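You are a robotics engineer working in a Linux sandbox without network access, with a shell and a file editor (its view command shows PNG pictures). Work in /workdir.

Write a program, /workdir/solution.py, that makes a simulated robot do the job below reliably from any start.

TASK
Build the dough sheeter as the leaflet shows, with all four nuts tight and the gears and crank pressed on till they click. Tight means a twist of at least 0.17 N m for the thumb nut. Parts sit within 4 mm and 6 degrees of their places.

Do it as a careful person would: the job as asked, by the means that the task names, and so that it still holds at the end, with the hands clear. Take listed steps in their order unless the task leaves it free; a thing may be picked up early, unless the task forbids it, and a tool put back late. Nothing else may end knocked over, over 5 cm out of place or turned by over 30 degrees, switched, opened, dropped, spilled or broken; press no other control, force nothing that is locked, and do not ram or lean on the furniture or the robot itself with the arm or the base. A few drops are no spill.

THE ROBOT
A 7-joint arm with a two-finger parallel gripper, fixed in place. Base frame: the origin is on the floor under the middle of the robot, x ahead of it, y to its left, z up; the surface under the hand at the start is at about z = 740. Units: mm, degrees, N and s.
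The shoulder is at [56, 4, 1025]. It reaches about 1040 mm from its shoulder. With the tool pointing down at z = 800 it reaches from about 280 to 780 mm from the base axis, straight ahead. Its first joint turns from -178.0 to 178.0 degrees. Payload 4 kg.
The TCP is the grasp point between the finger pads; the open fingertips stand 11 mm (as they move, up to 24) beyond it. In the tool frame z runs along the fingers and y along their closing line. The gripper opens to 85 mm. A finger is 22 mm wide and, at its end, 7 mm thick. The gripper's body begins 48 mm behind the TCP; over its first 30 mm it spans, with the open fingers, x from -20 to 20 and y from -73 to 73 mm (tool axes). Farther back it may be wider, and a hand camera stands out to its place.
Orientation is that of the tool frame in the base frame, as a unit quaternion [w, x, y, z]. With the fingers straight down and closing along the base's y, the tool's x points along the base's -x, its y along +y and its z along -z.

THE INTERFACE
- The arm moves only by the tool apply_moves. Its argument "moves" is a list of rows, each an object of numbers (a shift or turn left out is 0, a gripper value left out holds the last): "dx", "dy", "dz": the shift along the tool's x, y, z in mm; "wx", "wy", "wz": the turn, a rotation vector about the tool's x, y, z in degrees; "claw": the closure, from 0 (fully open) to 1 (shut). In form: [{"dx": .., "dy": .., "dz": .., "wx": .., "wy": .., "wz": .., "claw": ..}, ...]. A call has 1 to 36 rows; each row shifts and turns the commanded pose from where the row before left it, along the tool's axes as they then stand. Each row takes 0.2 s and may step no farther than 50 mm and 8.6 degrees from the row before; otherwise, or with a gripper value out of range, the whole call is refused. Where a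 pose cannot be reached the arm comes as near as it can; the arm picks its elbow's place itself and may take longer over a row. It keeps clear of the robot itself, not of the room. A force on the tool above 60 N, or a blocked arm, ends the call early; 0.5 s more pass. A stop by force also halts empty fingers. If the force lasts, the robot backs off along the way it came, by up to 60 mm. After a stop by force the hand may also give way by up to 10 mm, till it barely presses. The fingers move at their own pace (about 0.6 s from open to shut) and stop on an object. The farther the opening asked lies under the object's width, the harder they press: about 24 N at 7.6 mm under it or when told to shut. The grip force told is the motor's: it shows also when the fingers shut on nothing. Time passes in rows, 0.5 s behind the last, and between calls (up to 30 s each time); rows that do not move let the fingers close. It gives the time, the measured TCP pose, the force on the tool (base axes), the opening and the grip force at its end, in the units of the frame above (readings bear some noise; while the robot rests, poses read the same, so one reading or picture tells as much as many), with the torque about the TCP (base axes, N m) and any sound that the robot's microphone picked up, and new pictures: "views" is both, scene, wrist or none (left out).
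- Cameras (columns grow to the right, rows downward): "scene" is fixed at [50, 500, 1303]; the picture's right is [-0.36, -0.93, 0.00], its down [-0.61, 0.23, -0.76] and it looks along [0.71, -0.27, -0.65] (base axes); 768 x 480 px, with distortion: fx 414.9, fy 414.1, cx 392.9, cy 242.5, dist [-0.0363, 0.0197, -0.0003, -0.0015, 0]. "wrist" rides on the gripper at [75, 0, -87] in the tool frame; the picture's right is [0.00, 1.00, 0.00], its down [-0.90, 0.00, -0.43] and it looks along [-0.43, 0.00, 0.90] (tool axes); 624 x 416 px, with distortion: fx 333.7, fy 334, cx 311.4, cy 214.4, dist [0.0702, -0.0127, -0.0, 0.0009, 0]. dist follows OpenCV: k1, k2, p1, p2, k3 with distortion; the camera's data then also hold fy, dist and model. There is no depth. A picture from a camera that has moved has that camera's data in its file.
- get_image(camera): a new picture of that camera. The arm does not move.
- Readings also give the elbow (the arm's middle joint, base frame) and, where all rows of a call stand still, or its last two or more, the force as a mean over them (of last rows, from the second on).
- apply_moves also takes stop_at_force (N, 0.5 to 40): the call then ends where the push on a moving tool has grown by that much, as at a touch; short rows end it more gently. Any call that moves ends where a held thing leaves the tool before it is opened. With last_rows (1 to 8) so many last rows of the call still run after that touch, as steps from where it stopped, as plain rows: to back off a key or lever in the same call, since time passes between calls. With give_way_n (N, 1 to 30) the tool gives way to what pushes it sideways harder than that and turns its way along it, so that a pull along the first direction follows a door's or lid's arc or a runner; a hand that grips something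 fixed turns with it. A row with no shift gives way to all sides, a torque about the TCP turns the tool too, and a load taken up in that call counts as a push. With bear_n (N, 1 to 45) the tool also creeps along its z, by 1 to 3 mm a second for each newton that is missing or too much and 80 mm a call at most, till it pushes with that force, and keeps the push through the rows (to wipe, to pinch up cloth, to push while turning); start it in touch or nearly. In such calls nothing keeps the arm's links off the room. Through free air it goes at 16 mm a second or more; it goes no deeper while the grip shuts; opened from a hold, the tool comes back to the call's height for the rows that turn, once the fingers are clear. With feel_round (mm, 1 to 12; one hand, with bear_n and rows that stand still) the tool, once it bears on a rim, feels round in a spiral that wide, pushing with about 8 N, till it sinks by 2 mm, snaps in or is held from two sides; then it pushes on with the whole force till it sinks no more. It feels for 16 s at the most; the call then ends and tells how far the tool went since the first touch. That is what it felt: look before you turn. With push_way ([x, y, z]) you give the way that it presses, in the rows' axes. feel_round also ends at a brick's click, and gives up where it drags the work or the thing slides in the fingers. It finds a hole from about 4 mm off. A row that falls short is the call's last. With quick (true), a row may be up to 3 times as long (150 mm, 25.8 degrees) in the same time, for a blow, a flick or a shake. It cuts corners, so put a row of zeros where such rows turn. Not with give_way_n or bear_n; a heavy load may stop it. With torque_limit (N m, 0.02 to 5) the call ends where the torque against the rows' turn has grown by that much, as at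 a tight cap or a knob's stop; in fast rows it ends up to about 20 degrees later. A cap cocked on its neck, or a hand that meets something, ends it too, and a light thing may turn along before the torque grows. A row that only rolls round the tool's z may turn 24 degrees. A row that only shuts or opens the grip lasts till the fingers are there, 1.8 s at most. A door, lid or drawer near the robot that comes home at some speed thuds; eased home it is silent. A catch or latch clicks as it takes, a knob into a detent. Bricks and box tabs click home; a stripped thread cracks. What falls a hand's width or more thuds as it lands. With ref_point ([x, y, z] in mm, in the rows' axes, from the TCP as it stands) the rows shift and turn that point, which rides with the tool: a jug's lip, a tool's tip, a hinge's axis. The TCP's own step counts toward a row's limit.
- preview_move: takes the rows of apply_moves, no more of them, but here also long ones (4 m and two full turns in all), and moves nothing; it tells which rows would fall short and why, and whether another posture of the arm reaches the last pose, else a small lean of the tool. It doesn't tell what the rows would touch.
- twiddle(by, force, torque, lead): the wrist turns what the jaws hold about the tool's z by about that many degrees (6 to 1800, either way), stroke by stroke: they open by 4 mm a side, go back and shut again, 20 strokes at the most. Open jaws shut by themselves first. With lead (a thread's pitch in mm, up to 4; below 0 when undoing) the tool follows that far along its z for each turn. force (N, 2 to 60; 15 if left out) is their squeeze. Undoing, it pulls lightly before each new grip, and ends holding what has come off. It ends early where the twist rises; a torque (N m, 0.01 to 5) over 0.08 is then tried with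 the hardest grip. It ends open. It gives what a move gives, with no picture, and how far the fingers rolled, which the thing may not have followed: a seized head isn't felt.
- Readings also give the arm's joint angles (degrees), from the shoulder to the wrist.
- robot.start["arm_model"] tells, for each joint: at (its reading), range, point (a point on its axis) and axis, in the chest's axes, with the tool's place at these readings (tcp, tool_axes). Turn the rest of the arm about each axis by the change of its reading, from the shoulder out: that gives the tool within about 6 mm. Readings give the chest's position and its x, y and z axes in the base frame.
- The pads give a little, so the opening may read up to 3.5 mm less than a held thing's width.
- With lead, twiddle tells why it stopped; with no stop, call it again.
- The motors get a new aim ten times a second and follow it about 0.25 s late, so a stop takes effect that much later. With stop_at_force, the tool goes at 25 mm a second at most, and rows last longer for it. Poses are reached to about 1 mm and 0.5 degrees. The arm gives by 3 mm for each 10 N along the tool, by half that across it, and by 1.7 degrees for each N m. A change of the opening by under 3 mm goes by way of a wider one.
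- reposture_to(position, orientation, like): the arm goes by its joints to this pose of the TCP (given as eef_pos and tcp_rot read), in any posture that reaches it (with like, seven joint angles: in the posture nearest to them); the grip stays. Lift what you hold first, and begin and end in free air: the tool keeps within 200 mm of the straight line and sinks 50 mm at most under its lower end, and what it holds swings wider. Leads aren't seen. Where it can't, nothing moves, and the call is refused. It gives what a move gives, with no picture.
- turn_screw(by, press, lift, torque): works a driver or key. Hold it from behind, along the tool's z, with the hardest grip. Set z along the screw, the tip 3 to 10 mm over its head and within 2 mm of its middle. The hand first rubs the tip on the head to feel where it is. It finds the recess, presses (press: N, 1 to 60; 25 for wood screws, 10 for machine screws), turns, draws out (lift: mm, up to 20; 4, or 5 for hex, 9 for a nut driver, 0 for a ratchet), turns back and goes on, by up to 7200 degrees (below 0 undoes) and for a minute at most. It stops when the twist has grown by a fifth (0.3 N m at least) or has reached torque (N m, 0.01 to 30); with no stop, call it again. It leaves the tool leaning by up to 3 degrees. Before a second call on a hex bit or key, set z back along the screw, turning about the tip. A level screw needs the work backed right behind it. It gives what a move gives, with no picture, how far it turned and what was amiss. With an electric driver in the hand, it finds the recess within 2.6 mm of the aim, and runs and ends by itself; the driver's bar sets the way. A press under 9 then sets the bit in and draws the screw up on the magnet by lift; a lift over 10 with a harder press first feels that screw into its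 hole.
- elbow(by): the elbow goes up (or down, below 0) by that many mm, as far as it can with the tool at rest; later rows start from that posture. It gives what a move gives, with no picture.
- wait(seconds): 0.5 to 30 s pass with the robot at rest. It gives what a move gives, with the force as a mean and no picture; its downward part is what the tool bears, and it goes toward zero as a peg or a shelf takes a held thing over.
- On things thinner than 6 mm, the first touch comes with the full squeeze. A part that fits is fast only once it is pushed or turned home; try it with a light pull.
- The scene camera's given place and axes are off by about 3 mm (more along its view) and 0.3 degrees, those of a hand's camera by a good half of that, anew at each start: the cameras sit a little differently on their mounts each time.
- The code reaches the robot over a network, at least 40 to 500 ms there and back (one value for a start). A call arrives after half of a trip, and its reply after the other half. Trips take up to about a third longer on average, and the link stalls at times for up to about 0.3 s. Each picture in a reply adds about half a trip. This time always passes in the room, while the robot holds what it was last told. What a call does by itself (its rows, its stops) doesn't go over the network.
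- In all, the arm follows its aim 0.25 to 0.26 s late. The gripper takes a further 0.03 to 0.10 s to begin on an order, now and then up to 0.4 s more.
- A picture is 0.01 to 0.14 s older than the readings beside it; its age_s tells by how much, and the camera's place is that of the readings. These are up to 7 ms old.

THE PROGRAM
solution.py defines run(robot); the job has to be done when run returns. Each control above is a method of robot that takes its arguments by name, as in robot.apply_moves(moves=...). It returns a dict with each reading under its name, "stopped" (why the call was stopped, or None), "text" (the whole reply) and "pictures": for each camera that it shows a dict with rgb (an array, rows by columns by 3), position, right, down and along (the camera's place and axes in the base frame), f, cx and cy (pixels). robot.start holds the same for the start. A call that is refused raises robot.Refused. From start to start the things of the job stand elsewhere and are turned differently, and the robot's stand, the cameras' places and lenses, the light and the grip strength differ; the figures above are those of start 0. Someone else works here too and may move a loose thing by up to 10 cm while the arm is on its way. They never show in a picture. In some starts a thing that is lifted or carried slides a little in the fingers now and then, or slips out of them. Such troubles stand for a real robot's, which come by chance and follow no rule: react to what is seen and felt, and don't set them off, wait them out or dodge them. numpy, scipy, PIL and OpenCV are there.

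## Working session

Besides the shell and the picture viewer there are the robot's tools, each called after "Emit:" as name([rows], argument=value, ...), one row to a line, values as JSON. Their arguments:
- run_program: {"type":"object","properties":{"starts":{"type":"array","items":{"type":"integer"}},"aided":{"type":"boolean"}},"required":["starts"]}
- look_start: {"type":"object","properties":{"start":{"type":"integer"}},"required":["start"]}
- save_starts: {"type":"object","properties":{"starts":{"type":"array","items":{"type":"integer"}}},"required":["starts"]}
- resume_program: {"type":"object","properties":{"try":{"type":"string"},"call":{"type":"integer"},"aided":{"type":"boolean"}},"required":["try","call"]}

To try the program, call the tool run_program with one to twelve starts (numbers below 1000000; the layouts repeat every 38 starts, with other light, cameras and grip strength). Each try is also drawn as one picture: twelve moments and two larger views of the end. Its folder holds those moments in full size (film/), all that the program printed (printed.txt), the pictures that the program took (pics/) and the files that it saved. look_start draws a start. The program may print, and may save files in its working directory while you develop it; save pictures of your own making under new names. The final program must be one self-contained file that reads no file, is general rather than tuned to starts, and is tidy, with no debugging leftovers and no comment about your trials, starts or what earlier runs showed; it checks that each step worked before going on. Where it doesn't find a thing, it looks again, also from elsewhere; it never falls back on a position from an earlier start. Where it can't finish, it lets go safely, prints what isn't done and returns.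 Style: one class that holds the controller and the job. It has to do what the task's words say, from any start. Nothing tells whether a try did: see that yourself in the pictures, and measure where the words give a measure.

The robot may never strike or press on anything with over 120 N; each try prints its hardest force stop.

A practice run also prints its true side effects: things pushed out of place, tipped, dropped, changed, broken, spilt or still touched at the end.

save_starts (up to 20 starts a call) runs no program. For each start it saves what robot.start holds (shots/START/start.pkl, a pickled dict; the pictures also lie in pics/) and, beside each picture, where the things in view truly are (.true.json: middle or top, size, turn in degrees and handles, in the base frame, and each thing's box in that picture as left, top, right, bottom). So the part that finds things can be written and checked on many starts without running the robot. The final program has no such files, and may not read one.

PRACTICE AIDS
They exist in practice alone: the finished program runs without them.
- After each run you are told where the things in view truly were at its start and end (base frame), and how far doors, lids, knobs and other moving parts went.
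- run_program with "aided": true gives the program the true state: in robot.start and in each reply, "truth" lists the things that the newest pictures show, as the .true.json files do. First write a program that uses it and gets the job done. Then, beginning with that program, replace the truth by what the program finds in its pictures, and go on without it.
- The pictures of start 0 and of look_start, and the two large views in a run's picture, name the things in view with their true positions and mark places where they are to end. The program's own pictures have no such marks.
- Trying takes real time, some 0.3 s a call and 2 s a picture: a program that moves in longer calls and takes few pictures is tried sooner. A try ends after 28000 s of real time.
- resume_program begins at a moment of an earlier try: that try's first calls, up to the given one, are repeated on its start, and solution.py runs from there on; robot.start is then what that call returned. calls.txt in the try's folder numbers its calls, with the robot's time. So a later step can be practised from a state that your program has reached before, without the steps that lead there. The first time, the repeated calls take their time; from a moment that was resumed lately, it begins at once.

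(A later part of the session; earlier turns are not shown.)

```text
go [ 576.6  -66.5 1039.2] err [-4.02 -0.47 -1.41] [ 0.13 -0.14 -0.19] F [-0.1, 0.6, -0.3] w 85.0 t 25.3 q [-9.7, 34.1, 22.8, 68.0, -35.4, 92.2, 118.4]
RESYNC time: 25.3
eef_pos: [572.6, -67.0, 1037.8]
tcp_rot: [-0.15, 0.714, 0.664, 0.163]
force: [-0.1, 0.6, -0.3]
moment: [0.0, 0.03, -0.02]
gripper_width: 85.0
finger_force: 0.1
joint angles: [-9.7, 34.1, 22.8, 68.0, -35.4, 92.2, 118.4]
elbow: [291.9, -44.9, 1371.1]
joints allow a turn about the tool's z of: [310.0, -60.0]
chest position: [-0.1, 0.1, 1025.0]
chest axes: [[1.0, -0.0001, 0.0], [0.0001, 1.0, 0.0], [0.0, 0.0, 1.0]]
go [ 545.2 -189.5 1039.2] err [1.72 0.63 4.89] [ 0.02 -0.06 -0.2 ] F [-0.8, 0.3, -0.3] w 85.0 t 27.0 q [-21.2, 35.2, 27.5, 66.0, -38.0, 94.6, 118.9]
RESYNC time: 27.0
eef_pos: [546.9, -188.9, 1044.1]
tcp_rot: [-0.129, 0.79, 0.572, 0.179]
force: [-0.8, 0.3, -0.3]
moment: [-0.01, -0.02, 0.0]
gripper_width: 85.0
finger_force: 0.0
joint angles: [-21.2, 35.2, 27.5, 66.0, -38.0, 94.6, 118.9]
elbow: [286.4, -94.3, 1365.0]
joints allow a turn about the tool's z of: [310.0, -60.0]
chest position: [-0.1, 0.1, 1025.0]
chest axes: [[1.0, -0.0001, 0.0], [0.0001, 1.0, 0.0], [0.0, 0.0, 1.0]]
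go [ 484.9 -301.3 1039.2] err [0.79 1.18 0.99] [-0.23 -0.01 -0.07] F [0.4, 0.6, 0.4] w 85.0 t 28.6 q [-32.9, 35.5, 31.7, 67.1, -39.8, 95.0, 120.8]
go [ 399.4 -395.1 1039.2] err [-0.91  0.32  0.89] [-0.27  0.18  0.02] F [0.1, 0.1, 0.3] w 85.0 t 30.3 q [-45.8, 35.9, 34.3, 67.2, -40.9, 95.7, 121.9]
go [ 293.7 -465.5 1039.2] err [ 0.56  0.1  -1.91] [-0.01 -0.03  0.06] F [0.0, 0.3, -0.7] w 85.0 t 31.9 q [-58.1, 36.9, 38.2, 67.2, -43.3, 96.9, 123.3]
repost [  -2.   26.    0.   86.    7.   71. -114.] [  -1.   26.    2.   86.    6.   71. -113.] dq 237.0 dt 12.8 real 8.5 [-0.5  0.   0.1]
go [518.4 -54.3 979.8] err [-0.55  0.01 -0.01] [ 0.24 -0.04 -0.05] F [0.3, 0.6, -0.2] w 85.0 t 45.9 q [-0.9, 25.7, 2.3, 86.2, 6.1, 70.8, -112.8]
go [555.5 -31.7 979.8] err [ 0.72 -0.41 -1.11] [ 0.24 -0.01 -0.  ] F [0.0, -0.9, -0.3] w 85.0 t 49.9 q [-20.7, 26.0, -25.0, 89.0, 12.8, 60.3, -10.7]
go [521.5  -4.5 979.8] err [-0.23  0.53 -0.21] [-0.23 -0.11 -0.13] F [0.0, -0.1, 0.0] w 85.0 t 53.8 q [-37.3, 36.3, -55.3, 84.9, 22.8, 74.2, 87.4]

start 11: the program ran to its end; ended at 42 s after 17 calls; force stops 0; side effects: none; picture: runs/009_start11/film.png
truly, at the start (base frame, mm): sheeter base middle [491.0, 85.0, 821.0], turned 177.0 degrees; slotted cheek middle [552.0, 269.0, 800.0], turned -103.0 degrees; cap bar middle [326.0, 499.0, 748.0], turned 151.0 degrees; low bronze bearing middle [546.0, 554.0, 750.0], turned 162.0 degrees; gap block middle [680.0, 482.0, 761.0], turned 167.0 degrees; top bearing middle [426.0, 300.0, 757.0], turned 34.0 degrees; slotted cheek middle [463.0, 436.0, 800.0], turned -98.0 degrees; cap bar middle [309.0, 284.0, 748.0], turned -38.0 degrees; low bronze bearing middle [308.0, 47.0, 750.0], turned 66.0 degrees; gap block middle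 [304.0, 145.0, 761.0], turned -172.0 degrees; top bearing middle [635.0, 264.0, 757.0], turned -45.0 degrees; white roller middle [510.0, -188.0, 766.0], turned -180.0 degrees; steel roller middle [582.0, -195.0, 766.0], turned 180.0 degrees; feed bridge middle [403.0, -270.0, 785.0], turned 97.0 degrees; thumb nut middle [417.0, 240.0, 748.0], turned 74.0 degrees; thumb nut middle [327.0, 621.0, 748.0], turned 73.0 degrees
truly, at the end (base frame, mm): sheeter base middle [491.0, 85.0, 821.0], turned 177.0 degrees; slotted cheek middle [552.0, 269.0, 800.0], turned -103.0 degrees; cap bar middle [326.0, 499.0, 748.0], turned 151.0 degrees; gap block middle [680.0, 482.0, 761.0], turned 167.0 degrees; top bearing middle [426.0, 300.0, 757.0], turned 34.0 degrees; slotted cheek middle [463.0, 436.0, 800.0], turned -98.0 degrees; cap bar middle [309.0, 284.0, 748.0], turned -38.0 degrees; low bronze bearing middle [308.0, 47.0, 750.0], turned 66.0 degrees; gap block middle [304.0, 145.0, 761.0], turned -172.0 degrees; top bearing middle [635.0, 264.0, 757.0], turned -45.0 degrees; white roller middle [510.0, -188.0, 766.0], turned -180.0 degrees; steel roller middle [582.0, -195.0, 766.0], turned 180.0 degrees; feed bridge middle [403.0, -270.0, 785.0], turned 97.0 degrees; thumb nut middle [417.0, 240.0, 748.0], turned 74.0 degrees; thumb nut middle [327.0, 621.0, 748.0], turned 73.0 degrees; thumb nut middle [270.0, 419.0, 748.0], turned 34.0 degrees
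go [ 379.9  301.3 1030. ] err [ 0.1 -0.5  0.7] [ 0.11 -0.11 -0.  ] F [-0.5, -0.1, -0.1] w 85.4 t 0.9 q [38.9, 19.0, -5.7, 86.3, 1.7, 74.6, 135.3]
repost [ 62.  34.   0.  66. -24.  88. 110.] [ 60.  34.  -4.  66. -22.  88. 109.] dq 26.0 dt 2.3 real 1.7 [-0.7  0.4 -0.5]
go [ 180.2  506.8 1039.2] err [-0.36  0.17 -0.41] [0.13 0.18 0.09] F [-0.4, 0.1, -1.1] w 85.4 t 4.2 q [60.4, 34.2, -3.7, 66.0, -22.4, 87.6, 108.9]
go [ 299.2  462.7 1039.2] err [-0.01  0.89 -1.01] [ 0.14 -0.08  0.05] F [0.3, 0.2, 0.0] w 85.4 t 5.7 q [49.1, 34.0, 1.1, 66.2, -24.8, 88.1, 110.8]
go [ 404.   391.1 1039.2] err [-0.14  0.3   0.49] [-0.03 -0.14 -0.07] F [0.1, 0.3, 0.6] w 85.4 t 7.3 q [36.6, 33.8, 4.0, 66.2, -26.1, 88.8, 111.5]
go [ 488.4  296.2 1039.2] err [-0.74 -0.45  0.19] [ 0.34 -0.08  0.28] F [-0.1, 0.4, 0.0] w 85.4 t 9.0 q [25.5, 33.8, 9.8, 66.6, -29.3, 89.9, 114.1]
go [ 547.4  183.8 1039.2] err [1.82 0.3  2.09] [ 0.11 -0.01 -0.15] F [-0.3, -0.2, -0.2] w 85.4 t 10.6 q [13.9, 34.2, 14.4, 65.9, -31.5, 91.2, 114.9]
go [ 577.4   60.4 1039.2] err [-0.37  1.77  1.69] [-0.01 -0.25 -0.07] F [-1.1, -0.4, -0.8] w 85.4 t 12.1 q [2.5, 34.1, 18.7, 66.8, -33.5, 91.7, 116.4]
go [ 576.6  -66.5 1039.2] err [-1.22 -1.37  0.49] [ 0.22 -0.06 -0.17] F [-1.3, 0.4, 1.3] w 85.4 t 13.6 q [-9.6, 34.7, 23.4, 66.9, -36.0, 93.0, 118.3]
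go [ 545.2 -189.5 1039.2] err [ 1.72 -0.37 -1.31] [ 0.04  0.06 -0.01] F [-0.2, 0.2, -1.0] w 85.4 t 15.3 q [-22.2, 35.3, 25.7, 66.4, -37.1, 93.6, 118.9]
go [ 484.9 -301.3 1039.2] err [ 2.79 -0.52  0.49] [ 0.09 -0.12  0.01] F [0.4, -0.1, 0.4] w 85.4 t 16.8 q [-33.4, 36.0, 31.2, 66.3, -40.0, 95.3, 120.6]
go [ 399.4 -395.1 1039.2] err [-0.61  1.32 -1.91] [ 0.03 -0.35  0.19] F [0.0, 0.5, -0.2] w 85.4 t 18.4 q [-46.1, 36.0, 33.8, 67.6, -41.1, 95.4, 122.2]
go [ 293.7 -465.5 1039.2] err [-0.24  0.3  -0.01] [ 0.04 -0.13 -0.05] F [-0.4, -0.5, -0.3] w 85.4 t 19.9 q [-58.1, 36.7, 38.2, 67.3, -43.3, 96.9, 123.3]
repost [  13.   22.    0.   92.    7.   69. -114.] [  14.   22.    2.   92.    7.   69. -113.] dq 238.0 dt 12.8 real 7.8 [ 0.4 -0.3 -0.2]
go [486.9  58.8 979.8] err [ 0.38 -0.38 -0.31] [-0.    0.25  0.22] F [-0.1, -0.8, -0.1] w 85.4 t 34.0 q [13.9, 22.1, 1.9, 91.9, 6.6, 69.0, -113.2]
go [517.   90.1 979.8] err [ 0.26  0.17 -0.01] [-0.05  0.08  0.11] F [-0.8, 0.6, 0.8] w 85.4 t 37.8 q [-6.5, 21.8, -24.3, 94.9, 11.0, 58.1, -9.6]
go [477.3 107.7 979.8] err [ 0.53 -0.91  0.09] [-0.09 -0.15 -0.25] F [-0.4, -0.3, 0.0] w 85.4 t 41.7 q [-25.2, 31.9, -54.7, 90.9, 19.4, 71.0, 89.1]

start 13: the program ran to its end; ended at 48 s after 16 calls; force stops 0; side effects: none; picture: runs/009_start13/film.png
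truly, at the start (base frame, mm): sheeter base middle [429.0, 216.0, 821.0], turned 39.0 degrees; slotted cheek middle [409.0, 389.0, 800.0], turned -27.0 degrees; cap bar middle [312.0, 376.0, 748.0], turned -56.0 degrees; low bronze bearing middle [598.0, 349.0, 750.0], turned 17.0 degrees; gap block middle [442.0, 674.0, 761.0], turned -21.0 degrees; top bearing middle [122.0, 431.0, 757.0], turned -77.0 degrees; slotted cheek middle [310.0, 459.0, 800.0], turned -41.0 degrees; cap bar middle [151.0, 623.0, 748.0], turned 47.0 degrees; low bronze bearing middle [526.0, 394.0, 750.0], turned 177.0 degrees; gap block middle [119.0, 575.0, 761.0], turned 164.0 degrees; top bearing middle [258.0, 274.0, 757.0], turned 27.0 degrees; white roller middle [741.0, 51.0, 766.0], turned -135.0 degrees; steel roller middle [796.0, 97.0, 766.0], turned -135.0 degrees; feed bridge middle [676.0, -93.0, 785.0], turned -33.0 degrees; thumb nut middle [367.0, 571.0, 748.0], turned 30.0 degrees; thumb nut middle [191.0, 327.0, 748.0], turned -180.0 degrees
truly, at the end (base frame, mm): sheeter base middle [429.0, 216.0, 821.0], turned 39.0 degrees; slotted cheek middle [409.0, 389.0, 800.0], turned -27.0 degrees; cap bar middle [312.0, 376.0, 748.0], turned -56.0 degrees; low bronze bearing middle [598.0, 349.0, 750.0], turned 17.0 degrees; gap block middle [442.0, 674.0, 761.0], turned -21.0 degrees; top bearing middle [122.0, 431.0, 757.0], turned -77.0 degrees; slotted cheek middle [310.0, 459.0, 800.0], turned -41.0 degrees; cap bar middle [151.0, 623.0, 748.0], turned 47.0 degrees; low bronze bearing middle [526.0, 394.0, 750.0], turned 177.0 degrees; gap block middle [119.0, 575.0, 761.0], turned 164.0 degrees; top bearing middle [258.0, 274.0, 757.0], turned 27.0 degrees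; white roller middle [741.0, 51.0, 766.0], turned -135.0 degrees; steel roller middle [796.0, 97.0, 766.0], turned -135.0 degrees; thumb nut middle [367.0, 571.0, 748.0], turned 30.0 degrees; thumb nut middle [191.0, 327.0, 748.0], turned -180.0 degrees; thumb nut middle [259.0, 490.0, 748.0], turned -63.0 degrees
repost [ 62.  34.   0.  66. -24.  88. 110.] [ 61.  34.  -3.  66. -22.  88. 109.] dq 64.0 dt 3.9 real 3.4 [ 0.1 -0.   0.1]
go [ 180.2  506.8 1039.2] err [ 0.14 -0.03  0.39] [-0.14 -0.05  0.03] F [-0.1, -0.1, 0.6] w 85.3 t 5.1 q [60.7, 34.2, -3.3, 65.8, -22.4, 87.9, 108.8]
go [ 299.2  462.7 1039.2] err [-1.51 -0.11  0.49] [ 0.    0.06 -0.14] F [0.8, 0.0, 0.3] w 85.3 t 6.9 q [49.3, 33.8, 1.6, 66.4, -25.1, 88.4, 110.6]
go [ 404.   391.1 1039.2] err [ 0.66 -0.1  -1.11] [0.07 0.06 0.05] F [0.1, 0.0, -0.3] w 85.3 t 8.9 q [36.7, 34.0, 4.4, 66.2, -26.5, 88.9, 111.8]
go [ 488.4  296.2 1039.2] err [ 0.76 -0.65 -0.41] [ 0.19  0.05 -0.1 ] F [-0.3, 0.1, -0.1] w 85.3 t 10.7 q [25.2, 34.0, 9.3, 66.4, -29.1, 89.8, 113.6]
go [ 547.4  183.8 1039.2] err [ 0.52  0.7  -2.91] [ 0.06 -0.17  0.14] F [0.2, 0.3, -0.2] w 85.3 t 12.7 q [13.9, 34.3, 14.1, 66.8, -31.4, 90.4, 115.4]
go [ 577.4   60.4 1039.2] err [ 0.63 -0.33 -1.61] [-0.02 -0.27 -0.  ] F [0.1, -0.6, 0.1] w 85.3 t 14.7 q [2.4, 34.4, 18.9, 66.9, -33.6, 91.5, 116.9]
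go [ 576.6  -66.5 1039.2] err [ 1.08  0.03 -2.01] [0.14 0.14 0.04] F [0.5, 0.6, -0.4] w 85.3 t 16.7 q [-9.6, 35.1, 23.0, 66.5, -35.8, 92.9, 118.1]
go [ 545.2 -189.5 1039.2] err [-0.48 -1.37 -0.71] [ 0.18 -0.04  0.31] F [-0.7, -0.1, 0.5] w 85.3 t 18.5 q [-21.5, 35.4, 27.6, 66.7, -38.0, 94.2, 120.0]
go [ 484.9 -301.3 1039.2] err [ 1.09 -1.12 -0.01] [-0.06 -0.08 -0.  ] F [-0.6, 0.7, 0.0] w 85.3 t 20.4 q [-34.0, 35.7, 30.1, 66.5, -39.2, 94.8, 120.4]
go [ 399.4 -395.1 1039.2] err [ 1.09 -0.68 -0.81] [ 0.07 -0.31 -0.06] F [0.2, 0.6, 0.2] w 85.3 t 22.4 q [-45.9, 36.3, 34.6, 67.0, -41.8, 95.9, 122.1]
go [ 293.7 -465.5 1039.2] err [ 1.16 -0.3  -0.51] [-0.06 -0.27  0.02] F [-0.4, 0.0, 0.0] w 85.3 t 24.2 q [-57.9, 36.9, 38.7, 67.2, -43.7, 97.1, 123.4]
repost [  32.   21.    0.   94.    7.   68. -114.] [  33.   20.    2.   94.    7.   68. -114.] dq 238.0 dt 13.2 real 9.3 [ 0.3 -0.4  0.4]
go [433.8 189.9 979.8] err [ 0.24 -0.49  0.29] [ 0.03  0.11 -0.02] F [-0.5, 0.1, -0.4] w 85.3 t 38.9 q [33.1, 20.5, 1.9, 94.4, 6.7, 68.1, -113.7]
go [451.9 229.4 979.8] err [ 0.2  -0.31 -0.11] [ 0.03  0.33 -0.  ] F [-0.1, 0.6, 0.1] w 85.3 t 43.2 q [12.4, 20.3, -23.9, 96.9, 10.0, 57.6, -9.1]
go [408.6 232.9 979.8] err [-0.07 -0.34  0.29] [-0.16 -0.08 -0.04] F [0.8, 0.0, 0.0] w 85.3 t 47.5 q [-5.7, 29.5, -52.3, 93.0, 16.7, 69.8, 91.3]

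start 14: the program ran to its end; ended at 56 s after 16 calls; force stops 0; side effects: none; picture: runs/009_start14/film.png
truly, at the start (base frame, mm): sheeter base middle [496.0, 70.0, 821.0], turned 158.0 degrees; slotted cheek middle [558.0, 238.0, 800.0], turned -54.0 degrees; cap bar middle [624.0, 475.0, 748.0], turned 107.0 degrees; low bronze bearing middle [280.0, 119.0, 750.0], turned -1.0 degrees; gap block middle [492.0, 590.0, 761.0], turned -72.0 degrees; top bearing middle [339.0, 325.0, 757.0], turned 141.0 degrees; slotted cheek middle [551.0, 307.0, 800.0], turned -79.0 degrees; cap bar middle [434.0, 392.0, 748.0], turned 66.0 degrees; low bronze bearing middle [295.0, 438.0, 750.0], turned -119.0 degrees; gap block middle [390.0, 500.0, 761.0], turned -45.0 degrees; top bearing middle [280.0, 252.0, 757.0], turned 5.0 degrees; white roller middle [510.0, -238.0, 766.0], turned -180.0 degrees; steel roller middle [582.0, -245.0, 766.0], turned 180.0 degrees; feed bridge middle [329.0, -386.0, 785.0], turned -64.0 degrees; thumb nut middle [708.0, 453.0, 748.0], turned 27.0 degrees; thumb nut middle [424.0, 562.0, 748.0], turned -72.0 degrees
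truly, at the end (base frame, mm): sheeter base middle [496.0, 70.0, 821.0], turned 158.0 degrees; slotted cheek middle [558.0, 238.0, 800.0], turned -54.0 degrees; cap bar middle [624.0, 475.0, 748.0], turned 107.0 degrees; low bronze bearing middle [280.0, 119.0, 750.0], turned -1.0 degrees; gap block middle [492.0, 590.0, 761.0], turned -72.0 degrees; top bearing middle [339.0, 325.0, 757.0], turned 141.0 degrees; slotted cheek middle [551.0, 307.0, 800.0], turned -79.0 degrees; cap bar middle [434.0, 392.0, 748.0], turned 66.0 degrees; low bronze bearing middle [295.0, 438.0, 750.0], turned -119.0 degrees; gap block middle [390.0, 500.0, 761.0], turned -45.0 degrees; top bearing middle [280.0, 252.0, 757.0], turned 5.0 degrees; white roller middle [510.0, -238.0, 766.0], turned -180.0 degrees; steel roller middle [582.0, -245.0, 766.0], turned 180.0 degrees; feed bridge middle [329.0, -386.0, 785.0], turned -64.0 degrees; thumb nut middle [708.0, 453.0, 748.0], turned 27.0 degrees; thumb nut middle [424.0, 562.0, 748.0], turned -72.0 degrees
repost [ 62.  34.   0.  66. -24.  88. 110.] [ 60.  34.  -4.  66. -22.  87. 108.] dq 264.0 dt 14.1 real 9.2 [ 0.  -0.4  0.1]
go [ 180.2  506.8 1039.2] err [ 0.14 -0.43  0.19] [ 0.16 -0.19 -0.16] F [0.4, 0.0, 0.7] w 85.4 t 15.2 q [60.1, 34.0, -4.3, 66.2, -21.9, 87.2, 108.4]
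go [ 299.2  462.7 1039.2] err [-2.21  0.99 -1.31] [0.08 0.16 0.09] F [0.1, 0.4, -0.1] w 85.4 t 16.8 q [49.0, 34.0, 0.7, 66.4, -24.7, 88.1, 110.4]
go [ 404.   391.1 1039.2] err [-0.74 -0.4  -1.01] [-0.01 -0.02 -0.17] F [0.2, -0.5, -0.7] w 85.4 t 18.5 q [37.4, 33.8, 5.6, 66.7, -27.0, 88.8, 112.1]
go [ 488.4  296.2 1039.2] err [-0.04 -2.25 -0.81] [ 0.25 -0.13  0.02] F [0.0, 1.1, 0.1] w 85.4 t 20.3 q [24.7, 33.8, 8.6, 66.8, -28.6, 89.5, 113.6]
go [ 547.4  183.8 1039.2] err [-0.28 -2.3  -1.51] [ 0.06 -0.17  0.14] F [-0.6, 0.0, -0.5] w 85.4 t 22.1 q [13.4, 34.0, 13.6, 66.8, -31.0, 90.5, 115.5]
go [ 577.4   60.4 1039.2] err [0.33 1.17 1.69] [ 0.06 -0.04  0.14] F [0.2, -0.7, -0.2] w 85.4 t 24.5 q [2.2, 34.3, 18.3, 66.3, -33.4, 92.0, 116.4]
go [ 576.6  -66.5 1039.2] err [-0.42  2.03  1.69] [ 0.06 -0.13  0.15] F [-0.6, 0.5, 0.0] w 85.4 t 26.1 q [-9.4, 34.5, 23.0, 66.8, -35.6, 92.9, 118.0]
go [ 545.2 -189.5 1039.2] err [ 2.02  1.73 -0.61] [0.01 0.01 0.24] F [0.6, 0.2, -0.3] w 85.4 t 27.8 q [-21.2, 35.4, 27.2, 66.6, -37.8, 94.0, 119.4]
go [ 484.9 -301.3 1039.2] err [-0.61 -2.82  0.69] [-0.06 -0.36  0.1 ] F [-0.1, 0.3, 0.4] w 85.4 t 30.2 q [-33.7, 35.9, 31.6, 66.7, -40.1, 95.2, 121.3]
go [ 399.4 -395.1 1039.2] err [ 0.69 -1.78  0.29] [-0.07 -0.25 -0.08] F [0.0, 0.1, -0.1] w 85.4 t 31.9 q [-46.2, 36.3, 34.1, 66.8, -41.5, 95.8, 121.8]
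go [ 293.7 -465.5 1039.2] err [ 1.66 -1.3   0.49] [ 0.22 -0.11  0.24] F [-0.7, -0.5, -0.3] w 85.4 t 33.7 q [-58.1, 37.3, 38.5, 66.4, -43.7, 97.6, 123.1]
repost [  11.   22.    0.   92.    7.   69. -114.] [  12.   22.    2.   92.    7.   69. -114.] dq 237.0 dt 13.0 real 6.9 [ 0.4 -0.   0.3]
go [491.   43.9 979.8] err [ 0.41 -0.14  0.39] [-0.28  0.05 -0.02] F [-0.2, 0.7, -0.3] w 85.4 t 48.0 q [12.4, 22.3, 2.4, 91.5, 6.7, 69.1, -113.6]
go [522.2  74.2 979.8] err [-0.4  -0.71  0.29] [-0.01 -0.02 -0.16] F [0.3, -0.8, 0.5] w 85.4 t 52.1 q [-8.2, 21.8, -23.9, 94.7, 10.9, 58.1, -9.8]
go [483.1  93.2 979.8] err [ 0.21 -0.68  0.89] [ 0.1  -0.06 -0.07] F [-0.8, 0.7, 0.2] w 85.4 t 56.1 q [-26.8, 32.0, -54.0, 90.4, 19.0, 71.3, 89.8]

start 26: the program ran to its end; ended at 41 s after 16 calls; force stops 0; side effects: none; picture: runs/009_start26/film.png
truly, at the start (base frame, mm): sheeter base middle [590.0, 60.0, 821.0], turned -10.0 degrees; slotted cheek middle [722.0, 250.0, 800.0], turned -93.0 degrees; cap bar middle [504.0, 497.0, 748.0], turned 172.0 degrees; low bronze bearing middle [392.0, 332.0, 750.0], turned 58.0 degrees; gap block middle [555.0, 430.0, 761.0], turned 170.0 degrees; top bearing middle [562.0, 549.0, 757.0], turned 71.0 degrees; slotted cheek middle [657.0, 322.0, 800.0], turned -80.0 degrees; cap bar middle [444.0, 457.0, 748.0], turned 3.0 degrees; low bronze bearing middle [419.0, 36.0, 750.0], turned -56.0 degrees; gap block middle [387.0, 191.0, 761.0], turned 20.0 degrees; top bearing middle [640.0, 493.0, 757.0], turned -84.0 degrees; white roller middle [610.0, -238.0, 766.0], turned -180.0 degrees; steel roller middle [682.0, -245.0, 766.0], turned 180.0 degrees; feed bridge middle [450.0, -369.0, 785.0], turned 95.0 degrees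; thumb nut middle [388.0, 423.0, 748.0], turned 166.0 degrees; thumb nut middle [568.0, 333.0, 748.0], turned 2.0 degrees
truly, at the end (base frame, mm): sheeter base middle [590.0, 60.0, 821.0], turned -10.0 degrees; slotted cheek middle [722.0, 250.0, 800.0], turned -93.0 degrees; cap bar middle [504.0, 497.0, 748.0], turned 172.0 degrees; low bronze bearing middle [392.0, 332.0, 750.0], turned 58.0 degrees; gap block middle [555.0, 430.0, 761.0], turned 170.0 degrees; top bearing middle [562.0, 549.0, 757.0], turned 71.0 degrees; slotted cheek middle [657.0, 322.0, 800.0], turned -80.0 degrees; cap bar middle [444.0, 457.0, 748.0], turned 3.0 degrees; low bronze bearing middle [419.0, 36.0, 750.0], turned -56.0 degrees; gap block middle [387.0, 191.0, 761.0], turned 20.0 degrees; top bearing middle [640.0, 493.0, 757.0], turned -84.0 degrees; white roller middle [610.0, -238.0, 766.0], turned -180.0 degrees; steel roller middle [682.0, -245.0, 766.0], turned 180.0 degrees; feed bridge middle [450.0, -369.0, 785.0], turned 95.0 degrees; thumb nut middle [388.0, 423.0, 748.0], turned 166.0 degrees; thumb nut middle [568.0, 333.0, 748.0], turned 2.0 degrees
repost [ 62.  34.   0.  66. -24.  88. 110.] [ 60.  34.  -4.  66. -22.  88. 109.] dq 25.0 dt 2.1 real 1.1 [ 0.   0.5 -0.6]
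go [ 180.2  506.8 1039.2] err [0.04 0.07 0.09] [-0.12  0.2   0.03] F [-0.5, 0.0, -0.1] w 85.2 t 3.1 q [60.4, 34.3, -3.6, 65.8, -22.4, 87.9, 108.8]
go [ 299.2  462.7 1039.2] err [-0.11  1.39  0.89] [ 0.03  0.17 -0.13] F [0.3, -0.8, -0.4] w 85.2 t 4.8 q [48.9, 34.2, 0.9, 65.7, -24.8, 88.6, 110.2]
go [ 404.   391.1 1039.2] err [0.06 0.9  0.89] [-0.08 -0.03  0.1 ] F [-1.1, -0.1, 0.1] w 85.2 t 6.5 q [37.4, 34.0, 5.5, 65.8, -26.9, 89.4, 111.9]
go [ 488.4  296.2 1039.2] err [-0.44 -0.65 -0.71] [0.25 0.12 0.06] F [0.2, 0.5, -0.1] w 85.2 t 8.1 q [24.7, 33.9, 8.4, 66.6, -28.6, 89.6, 113.4]
go [ 547.4  183.8 1039.2] err [ 0.52 -1.4   0.69] [0.18 0.02 0.17] F [-0.3, -0.7, 0.4] w 85.2 t 9.8 q [13.2, 34.2, 13.4, 66.3, -31.1, 90.9, 115.1]
go [ 577.4   60.4 1039.2] err [-1.07 -0.63  0.59] [ 0.14 -0.11  0.12] F [0.2, 0.5, -0.6] w 85.2 t 11.4 q [1.8, 34.2, 18.0, 66.8, -33.2, 91.7, 116.6]
go [ 576.6  -66.5 1039.2] err [0.28 0.03 2.19] [-0.04 -0.06  0.25] F [-0.3, 0.4, 0.2] w 85.2 t 13.0 q [-9.9, 34.7, 22.3, 66.2, -35.2, 93.1, 117.9]
go [ 545.2 -189.5 1039.2] err [ 1.62  1.93 -1.11] [-0.01 -0.15  0.2 ] F [-0.3, -0.6, 1.0] w 85.2 t 14.5 q [-21.2, 35.2, 27.0, 66.9, -37.7, 93.7, 119.4]
go [ 484.9 -301.3 1039.2] err [ 1.39  2.18 -0.81] [-0.01 -0.18 -0.02] F [0.1, 0.1, 0.1] w 85.2 t 16.0 q [-33.0, 35.6, 31.4, 67.3, -39.9, 94.7, 120.9]
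go [ 399.4 -395.1 1039.2] err [0.39 1.22 0.09] [ 0.15 -0.28  0.06] F [0.2, 0.9, -0.3] w 85.2 t 17.6 q [-46.0, 36.0, 34.0, 67.3, -41.2, 95.7, 121.9]
go [ 293.7 -465.5 1039.2] err [ 0.96 -0.1   1.29] [-0.06 -0.04  0.28] F [0.3, 0.3, 0.3] w 85.2 t 19.2 q [-58.0, 36.9, 38.3, 66.8, -43.4, 97.3, 123.2]
repost [   8.   34.    0.   72.    7.   77. -113.] [   9.   34.    3.   72.    6.   77. -112.] dq 236.0 dt 12.7 real 10.4 [-0.3  0.2  0.1]
go [583.8  34.2 979.8] err [-0.29  0.1   0.19] [0.21 0.15 0.02] F [-0.1, -0.4, 0.4] w 85.2 t 33.1 q [9.1, 34.1, 2.7, 71.9, 5.5, 76.8, -111.7]
go [616.4  63.  979.8] err [-1.07  0.11  0.69] [-0.19 -0.02 -0.04] F [-0.1, -0.3, -0.6] w 85.2 t 37.0 q [-8.9, 34.2, -27.0, 75.8, 17.3, 66.3, -12.7]
go [578.2  83.8 979.8] err [-0.18 -0.26 -0.21] [ 0.27  0.07 -0.08] F [0.3, 0.4, 0.0] w 85.2 t 41.0 q [-21.8, 45.0, -56.2, 70.7, 28.7, 81.4, 87.0]

start 29: the program ran to its end; ended at 57 s after 16 calls; force stops 0; side effects: none; picture: runs/009_start29/film.png
truly, at the start (base frame, mm): sheeter base middle [613.0, 15.0, 821.0], turned 0.0 degrees; slotted cheek middle [595.0, 228.0, 800.0], turned -110.0 degrees; cap bar middle [601.0, 396.0, 748.0], turned 69.0 degrees; low bronze bearing middle [698.0, 165.0, 750.0], turned -14.0 degrees; gap block middle [457.0, 300.0, 761.0], turned 54.0 degrees; top bearing middle [386.0, 330.0, 757.0], turned -17.0 degrees; slotted cheek middle [577.0, 305.0, 800.0], turned -108.0 degrees; cap bar middle [452.0, 473.0, 748.0], turned -103.0 degrees; low bronze bearing middle [423.0, -1.0, 750.0], turned 89.0 degrees; gap block middle [493.0, 581.0, 761.0], turned -22.0 degrees; top bearing middle [446.0, 397.0, 757.0], turned -179.0 degrees; white roller middle [560.0, -238.0, 766.0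], turned -180.0 degrees; steel roller middle [632.0, -245.0, 766.0], turned 180.0 degrees; feed bridge middle [395.0, -250.0, 785.0], turned 32.0 degrees; thumb nut middle [548.0, 542.0, 748.0], turned -30.0 degrees; thumb nut middle [613.0, 481.0, 748.0], turned -105.0 degrees
truly, at the end (base frame, mm): sheeter base middle [613.0, 15.0, 821.0], turned 0.0 degrees; slotted cheek middle [595.0, 228.0, 800.0], turned -110.0 degrees; cap bar middle [601.0, 396.0, 748.0], turned 69.0 degrees; low bronze bearing middle [698.0, 165.0, 750.0], turned -14.0 degrees; gap block middle [457.0, 300.0, 761.0], turned 54.0 degrees; top bearing middle [386.0, 330.0, 757.0], turned -17.0 degrees; slotted cheek middle [577.0, 305.0, 800.0], turned -108.0 degrees; cap bar middle [452.0, 473.0, 748.0], turned -103.0 degrees; low bronze bearing middle [423.0, -1.0, 750.0], turned 89.0 degrees; gap block middle [493.0, 581.0, 761.0], turned -22.0 degrees; top bearing middle [446.0, 397.0, 757.0], turned -179.0 degrees; white roller middle [560.0, -238.0, 766.0], turned -180.0 degrees; steel roller middle [632.0, -245.0, 766.0], turned 180.0 degrees; feed bridge middle [395.0, -250.0, 785.0], turned 32.0 degrees; thumb nut middle [548.0, 542.0, 748.0], turned -30.0 degrees; thumb nut middle [613.0, 481.0, 748.0], turned -105.0 degrees
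02]
gripper_width: 85.2
finger_force: 0.0
joint angles: [36.8, 33.9, 4.1, 66.9, -26.3, 88.1, 111.8]
elbow: [251.7, 136.3, 1372.1]
joints allow a turn about the tool's z of: [310.0, -70.0]
chest position: [-0.1, -0.0, 1024.9]
chest axes: [[1.0, -0.0001, 0.0], [0.0001, 1.0, 0.0], [0.0, 0.0, 1.0]]
go [ 488.4  296.2 1039.2] err [ 0.36 -1.05  2.69] [ 0.06  0.36 -0.13] F [-0.2, 0.6, 0.4] w 85.2 t 20.0 q [25.3, 34.1, 9.7, 65.8, -29.2, 90.7, 113.3]
go [ 547.4  183.8 1039.2] err [ 0.92 -0.8   4.79] [0.02 0.02 0.02] F [-0.9, -0.6, -0.3] w 85.2 t 22.5 q [13.7, 34.2, 14.2, 65.5, -31.3, 91.8, 114.8]
RESYNC time: 22.5
eef_pos: [548.3, 183.0, 1044.0]
tcp_rot: [-0.185, 0.531, 0.818, 0.12]
force: [-0.9, -0.6, -0.3]
moment: [0.0, 0.02, 0.0]
gripper_width: 85.2
finger_force: 0.0
joint angles: [13.7, 34.2, 14.2, 65.5, -31.3, 91.8, 114.8]
elbow: [291.2, 50.5, 1372.1]
joints allow a turn about the tool's z of: [310.0, -70.0]
chest position: [-0.1, -0.0, 1024.9]
chest axes: [[1.0, 0.0, 0.0], [0.0, 1.0, 0.0], [0.0, 0.0, 1.0]]
go [ 577.4   60.4 1039.2] err [-1.77  1.87 -1.71] [-0.12  0.14  0.02] F [0.5, 0.8, -0.2] w 85.2 t 24.3 q [2.7, 34.2, 19.0, 67.2, -33.6, 91.5, 116.7]
go [ 576.6  -66.5 1039.2] err [ 0.58  2.33 -1.61] [-0.11  0.09 -0.05] F [0.0, 0.2, -0.7] w 85.2 t 26.0 q [-9.9, 34.6, 21.5, 66.8, -34.8, 92.2, 117.2]
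go [ 545.2 -189.5 1039.2] err [ 1.12  1.53 -1.11] [-0.22  0.04 -0.1 ] F [-0.7, -0.4, 0.1] w 85.2 t 27.8 q [-20.9, 35.2, 27.7, 66.9, -37.8, 93.8, 119.3]
go [ 484.9 -301.3 1039.2] err [ 1.39 -1.42 -0.41] [-0.05 -0.04 -0.16] F [0.1, -0.3, -0.1] w 85.2 t 30.2 q [-34.1, 35.8, 30.0, 66.6, -39.2, 94.6, 120.2]
go [ 399.4 -395.1 1039.2] err [ 0.89 -0.08  1.29] [-0.21  0.09 -0.09] F [0.2, 0.0, -0.4] w 85.2 t 32.0 q [-45.8, 36.1, 34.4, 66.8, -41.2, 95.9, 121.6]
go [ 293.7 -465.5 1039.2] err [ 0.06  0.8  -0.61] [-0.17  0.04  0.15] F [-0.1, -0.7, 0.9] w 85.2 t 33.7 q [-57.8, 36.7, 38.5, 67.5, -43.2, 96.8, 123.4]
repost [   3.   37.    0.   67.    7.   79. -113.] [   3.   37.    0.   67.    7.   79. -112.] dq 236.0 dt 13.8 real 10.5 [ 0.1 -0.  -0.3]
go [604.6 -10.2 979.8] err [ 0.1   0.07 -0.31] [-0.01  0.04  0.25] F [0.5, -0.2, 0.3] w 85.2 t 48.9 q [2.8, 36.9, 0.0, 66.9, 7.2, 79.0, -112.5]
go [639.5  15.7 979.8] err [-0.43  0.48 -0.61] [-0.1   0.   -0.07] F [0.5, 0.8, 0.4] w 85.2 t 53.0 q [-13.2, 37.2, -27.6, 71.0, 18.6, 68.4, -12.8]
go [603.3  39.7 979.8] err [ 0.05 -0.18  0.29] [ 0.09 -0.17  0.16] F [0.5, 0.0, 0.2] w 85.2 t 57.1 q [-24.9, 47.9, -57.2, 65.7, 31.2, 84.2, 87.0]

start 31: the program ran to its end; ended at 45 s after 17 calls; force stops 0; side effects: none; picture: runs/009_start31/film.png
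truly, at the start (base frame, mm): sheeter base middle [494.0, 225.0, 821.0], turned -132.0 degrees; slotted cheek middle [384.0, 406.0, 800.0], turned -39.0 degrees; cap bar middle [436.0, 648.0, 748.0], turned 50.0 degrees; low bronze bearing middle [153.0, 618.0, 750.0], turned -59.0 degrees; gap block middle [345.0, 753.0, 761.0], turned 96.0 degrees; top bearing middle [598.0, 407.0, 757.0], turned -33.0 degrees; slotted cheek middle [358.0, 510.0, 800.0], turned -32.0 degrees; cap bar middle [467.0, 498.0, 748.0], turned -103.0 degrees; low bronze bearing middle [228.0, 476.0, 750.0], turned -97.0 degrees; gap block middle [379.0, 313.0, 761.0], turned -4.0 degrees; top bearing middle [355.0, 135.0, 757.0], turned 145.0 degrees; white roller middle [741.0, 51.0, 766.0], turned -135.0 degrees; steel roller middle [796.0, 97.0, 766.0], turned -135.0 degrees; feed bridge middle [666.0, -69.0, 785.0], turned 147.0 degrees; thumb nut middle [229.0, 398.0, 748.0], turned -149.0 degrees; thumb nut middle [303.0, 202.0, 748.0], turned 151.0 degrees
truly, at the end (base frame, mm): sheeter base middle [494.0, 225.0, 821.0], turned -132.0 degrees; slotted cheek middle [384.0, 406.0, 800.0], turned -39.0 degrees; cap bar middle [436.0, 648.0, 748.0], turned 50.0 degrees; low bronze bearing middle [153.0, 618.0, 750.0], turned -59.0 degrees; gap block middle [345.0, 753.0, 761.0], turned 96.0 degrees; top bearing middle [598.0, 407.0, 757.0], turned -33.0 degrees; slotted cheek middle [358.0, 510.0, 800.0], turned -32.0 degrees; cap bar middle [467.0, 498.0, 748.0], turned -103.0 degrees; low bronze bearing middle [228.0, 476.0, 750.0], turned -97.0 degrees; gap block middle [379.0, 313.0, 761.0], turned -4.0 degrees; top bearing middle [355.0, 135.0, 757.0], turned 145.0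 degrees; white roller middle [741.0, 51.0, 766.0], turned -135.0 degrees; steel roller middle [796.0, 97.0, 766.0], turned -135.0 degrees; feed bridge middle [666.0, -69.0, 785.0], turned 147.0 degrees; thumb nut middle [229.0, 398.0, 748.0], turned -149.0 degrees; thumb nut middle [303.0, 202.0, 748.0], turned 151.0 degrees
go [ 282.3  310.8 1030. ] err [ 0.2 -0.3  0.3] [0. 0. 0.] F [0.9, -0.8, -0.1] w 85.2 t 0.9 q [49.6, 11.6, -5.6, 96.6, 1.2, 71.9, 124.6]
repost [ 62.  34.   0.  66. -24.  88. 110.] [ 61.  34.  -3.  66. -22.  88. 109.] dq 31.0 dt 2.2 real 1.7 [0.8 0.2 0.1]
go [ 180.2  506.8 1039.2] err [ 0.04  0.07 -0.11] [-0.1   0.06  0.15] F [0.5, 0.2, -0.1] w 85.2 t 4.2 q [60.7, 34.3, -3.4, 65.8, -22.4, 87.9, 108.9]
go [ 299.2  462.7 1039.2] err [ 1.99 -0.91  0.19] [-0.06 -0.07  0.23] F [-0.4, -0.7, 0.5] w 85.2 t 5.8 q [48.9, 34.1, 1.2, 65.9, -24.7, 88.7, 110.8]
go [ 404.   391.1 1039.2] err [ 0.56  0.4  -1.11] [ 0.03 -0.04  0.04] F [-0.2, -0.5, 0.0] w 85.2 t 7.5 q [36.5, 34.0, 4.0, 66.3, -26.3, 88.8, 111.8]
go [ 488.4  296.2 1039.2] err [-0.24 -0.25 -0.71] [ 0.17 -0.19 -0.24] F [-0.1, -0.5, -0.2] w 85.2 t 9.1 q [25.3, 33.8, 9.3, 66.8, -29.0, 89.5, 113.5]
go [ 547.4  183.8 1039.2] err [ 0.42  0.7  -0.81] [ 0.14 -0.06  0.1 ] F [0.3, -1.0, 0.3] w 85.2 t 10.8 q [14.1, 34.2, 14.6, 66.6, -31.7, 90.8, 115.4]
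go [ 577.4   60.4 1039.2] err [ 0.13  0.07 -1.61] [-0.02 -0.12  0.12] F [-0.8, -0.4, -0.5] w 85.2 t 12.6 q [1.5, 34.4, 17.2, 66.7, -32.8, 91.3, 116.4]
go [ 576.6  -66.5 1039.2] err [ 0.28  0.43 -0.31] [ 0.14 -0.02  0.01] F [0.5, -0.8, -0.9] w 85.2 t 14.9 q [-10.0, 34.7, 22.1, 66.7, -35.3, 92.6, 117.8]
go [ 545.2 -189.5 1039.2] err [ 0.92 -0.37 -0.01] [-0.07 -0.02  0.06] F [-0.4, 0.0, 0.1] w 85.2 t 17.3 q [-21.5, 35.3, 27.0, 66.5, -37.6, 94.0, 119.4]
go [ 484.9 -301.3 1039.2] err [-0.11 -0.72 -0.31] [ 0.07 -0.19  0.31] F [-0.1, -0.9, 0.2] w 85.2 t 19.0 q [-33.5, 35.8, 31.4, 66.9, -39.9, 95.0, 121.3]
go [ 399.4 -395.1 1039.2] err [-0.41 -1.58 -0.81] [-0.2  -0.06  0.15] F [0.0, -0.1, -1.0] w 85.2 t 20.8 q [-46.2, 36.2, 34.0, 67.0, -41.1, 95.6, 122.1]
go [ 293.7 -465.5 1039.2] err [ 0.76 -1.6  -1.81] [-0.05 -0.41  0.16] F [0.2, 0.6, 0.6] w 85.2 t 22.5 q [-58.3, 37.1, 38.2, 67.1, -43.7, 96.9, 123.6]
repost [  29.   28.    0.   82.    7.   73. -114.] [  30.   28.    2.   82.    7.   72. -113.] dq 237.0 dt 12.9 real 7.7 [-0.1 -0.4  0.5]
go [497.4 198.7 979.8] err [-0.12 -0.48  0.29] [-0.01 -0.15  0.24] F [0.1, 0.9, -0.2] w 85.2 t 36.6 q [29.8, 28.1, 1.7, 82.2, 6.6, 72.4, -112.8]
go [517.6 237.2 979.8] err [-0.26 -0.21  0.49] [-0.11 -0.25  0.07] F [1.3, -0.3, -0.3] w 85.2 t 40.6 q [10.4, 28.3, -26.5, 85.4, 15.0, 62.0, -12.1]
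go [474.5 243.  979.8] err [-0.16 -0.06 -0.11] [0.06 0.03 0.06] F [0.0, 0.3, 0.3] w 85.2 t 44.6 q [-5.3, 39.7, -57.1, 80.7, 25.7, 76.8, 86.3]

start 35: the program ran to its end; ended at 45 s after 16 calls; force stops 0; side effects: none; picture: runs/009_start35/film.png
truly, at the start (base frame, mm): sheeter base middle [537.0, 132.0, 821.0], turned -41.0 degrees; slotted cheek middle [523.0, 326.0, 800.0], turned -56.0 degrees; cap bar middle [649.0, 286.0, 748.0], turned -28.0 degrees; low bronze bearing middle [203.0, 292.0, 750.0], turned 114.0 degrees; gap block middle [377.0, 585.0, 761.0], turned 21.0 degrees; top bearing middle [343.0, 263.0, 757.0], turned 30.0 degrees; slotted cheek middle [409.0, 314.0, 800.0], turned -21.0 degrees; cap bar middle [323.0, 413.0, 748.0], turned -92.0 degrees; low bronze bearing middle [384.0, 89.0, 750.0], turned 175.0 degrees; gap block middle [424.0, 524.0, 761.0], turned 58.0 degrees; top bearing middle [252.0, 233.0, 757.0], turned -164.0 degrees; white roller middle [812.0, -20.0, 766.0], turned -135.0 degrees; steel roller middle [867.0, 26.0, 766.0], turned -135.0 degrees; feed bridge middle [754.0, -137.0, 785.0], turned -99.0 degrees; thumb nut middle [271.0, 547.0, 748.0], turned 1.0 degrees; thumb nut middle [483.0, 464.0, 748.0], turned -107.0 degrees
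truly, at the end (base frame, mm): sheeter base middle [537.0, 132.0, 821.0], turned -41.0 degrees; slotted cheek middle [523.0, 326.0, 800.0], turned -56.0 degrees; cap bar middle [649.0, 286.0, 748.0], turned -28.0 degrees; low bronze bearing middle [203.0, 292.0, 750.0], turned 114.0 degrees; gap block middle [377.0, 585.0, 761.0], turned 21.0 degrees; top bearing middle [343.0, 263.0, 757.0], turned 30.0 degrees; slotted cheek middle [409.0, 314.0, 800.0], turned -21.0 degrees; cap bar middle [323.0, 413.0, 748.0], turned -92.0 degrees; low bronze bearing middle [384.0, 89.0, 750.0], turned 175.0 degrees; gap block middle [424.0, 524.0, 761.0], turned 58.0 degrees; top bearing middle [252.0, 233.0, 757.0], turned -164.0 degrees; white roller middle [812.0, -20.0, 766.0], turned -135.0 degrees; steel roller middle [867.0, 26.0, 766.0], turned -135.0 degrees; feed bridge middle [754.0, -137.0, 785.0], turned -99.0 degrees; thumb nut middle [271.0, 547.0, 748.0], turned 1.0 degrees; thumb nut middle [483.0, 464.0, 748.0], turned -107.0 degrees
repost [ 62.  34.   0.  66. -24.  88. 110.] [ 61.  34.  -3.  66. -22.  87. 109.] dq 86.0 dt 4.6 real 3.8 [-0.3 -0.2  0.1]
go [ 180.2  506.8 1039.2] err [ 0.04 -0.33  0.29] [ 0.17 -0.08 -0.15] F [0.1, -0.3, -1.5] w 85.2 t 5.7 q [60.6, 33.9, -3.3, 66.4, -22.6, 87.4, 108.9]
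go [ 299.2  462.7 1039.2] err [ 0.19 -0.31 -1.01] [0.21 0.13 0.17] F [-0.7, -0.6, 1.3] w 85.2 t 7.3 q [49.0, 34.1, 1.4, 66.2, -25.1, 88.4, 111.2]
go [ 404.   391.1 1039.2] err [ 0.86 -0.5  -0.51] [ 0.21 -0.22 -0.02] F [0.1, -0.6, -0.9] w 85.2 t 9.0 q [36.6, 33.8, 4.4, 66.5, -26.5, 88.6, 111.9]
go [ 488.4  296.2 1039.2] err [ 0.86  0.15 -1.31] [ 0.19  0.05 -0.1 ] F [0.7, 0.0, 1.1] w 85.2 t 10.7 q [25.3, 34.2, 9.5, 66.3, -29.1, 89.8, 113.6]
go [ 547.4  183.8 1039.2] err [-0.08 -1.9  -0.91] [-0.11 -0.19  0.06] F [0.0, 0.5, -0.1] w 85.2 t 12.5 q [14.0, 34.0, 14.5, 66.8, -31.3, 90.7, 115.5]
go [ 577.4   60.4 1039.2] err [-0.27 -1.53 -0.81] [ 0.23 -0.27 -0.25] F [0.4, 0.6, 0.4] w 85.2 t 14.2 q [2.3, 34.3, 19.3, 67.1, -33.9, 91.6, 117.1]
go [ 576.6  -66.5 1039.2] err [ 0.88 -0.07 -1.51] [-0.04 -0.19  0.05] F [-0.3, -0.4, -0.1] w 85.2 t 15.8 q [-10.2, 34.7, 21.7, 66.8, -35.0, 92.2, 117.8]
go [ 545.2 -189.5 1039.2] err [ 0.62  0.13 -1.01] [-0.05 -0.01 -0.03] F [-1.0, -0.7, -0.3] w 85.2 t 17.5 q [-21.9, 35.0, 26.0, 67.0, -37.1, 93.3, 119.0]
go [ 484.9 -301.3 1039.2] err [ 0.29 -0.82 -1.11] [ 0.2  -0.09  0.08] F [-0.8, 0.3, -0.1] w 85.2 t 19.1 q [-33.7, 35.9, 31.1, 66.7, -39.8, 95.1, 121.0]
go [ 399.4 -395.1 1039.2] err [ 0.69 -0.18 -1.71] [ 0.05 -0.08  0.19] F [0.0, -0.5, 0.5] w 85.2 t 20.9 q [-45.3, 36.6, 35.6, 67.1, -42.1, 96.2, 122.6]
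go [ 293.7 -465.5 1039.2] err [ 0.16  0.3  -0.11] [-0.12  0.06 -0.06] F [0.3, 0.4, -0.1] w 85.2 t 22.6 q [-58.2, 36.7, 37.9, 67.2, -43.1, 96.8, 123.1]
repost [  17.   29.    0.   81.    7.   73. -114.] [  18.   29.    2.   81.    6.   73. -112.] dq 237.0 dt 12.8 real 8.4 [-0.  -0.3  0.1]
go [534.9 105.5 979.8] err [-0.   -0.45 -0.01] [0.16 0.2  0.22] F [-0.4, 0.3, -1.2] w 85.2 t 36.7 q [17.8, 29.0, 1.9, 80.7, 6.1, 73.2, -112.3]
go [562.6 139.1 979.8] err [ 0.42 -0.18 -0.71] [0.13 0.07 0.09] F [0.5, -0.1, 0.7] w 85.2 t 40.7 q [-1.3, 29.3, -26.2, 83.9, 14.9, 62.6, -11.8]
go [521.6 153.6 979.8] err [-0.6  -0.31 -0.31] [ 0.18 -0.19 -0.1 ] F [0.2, 0.3, -0.6] w 85.2 t 44.7 q [-16.8, 40.1, -56.6, 79.8, 25.7, 76.8, 86.6]

start 12: the program ran to its end; ended at 56 s after 16 calls; force stops 0; side effects: none; picture: runs/009_start12/film.png
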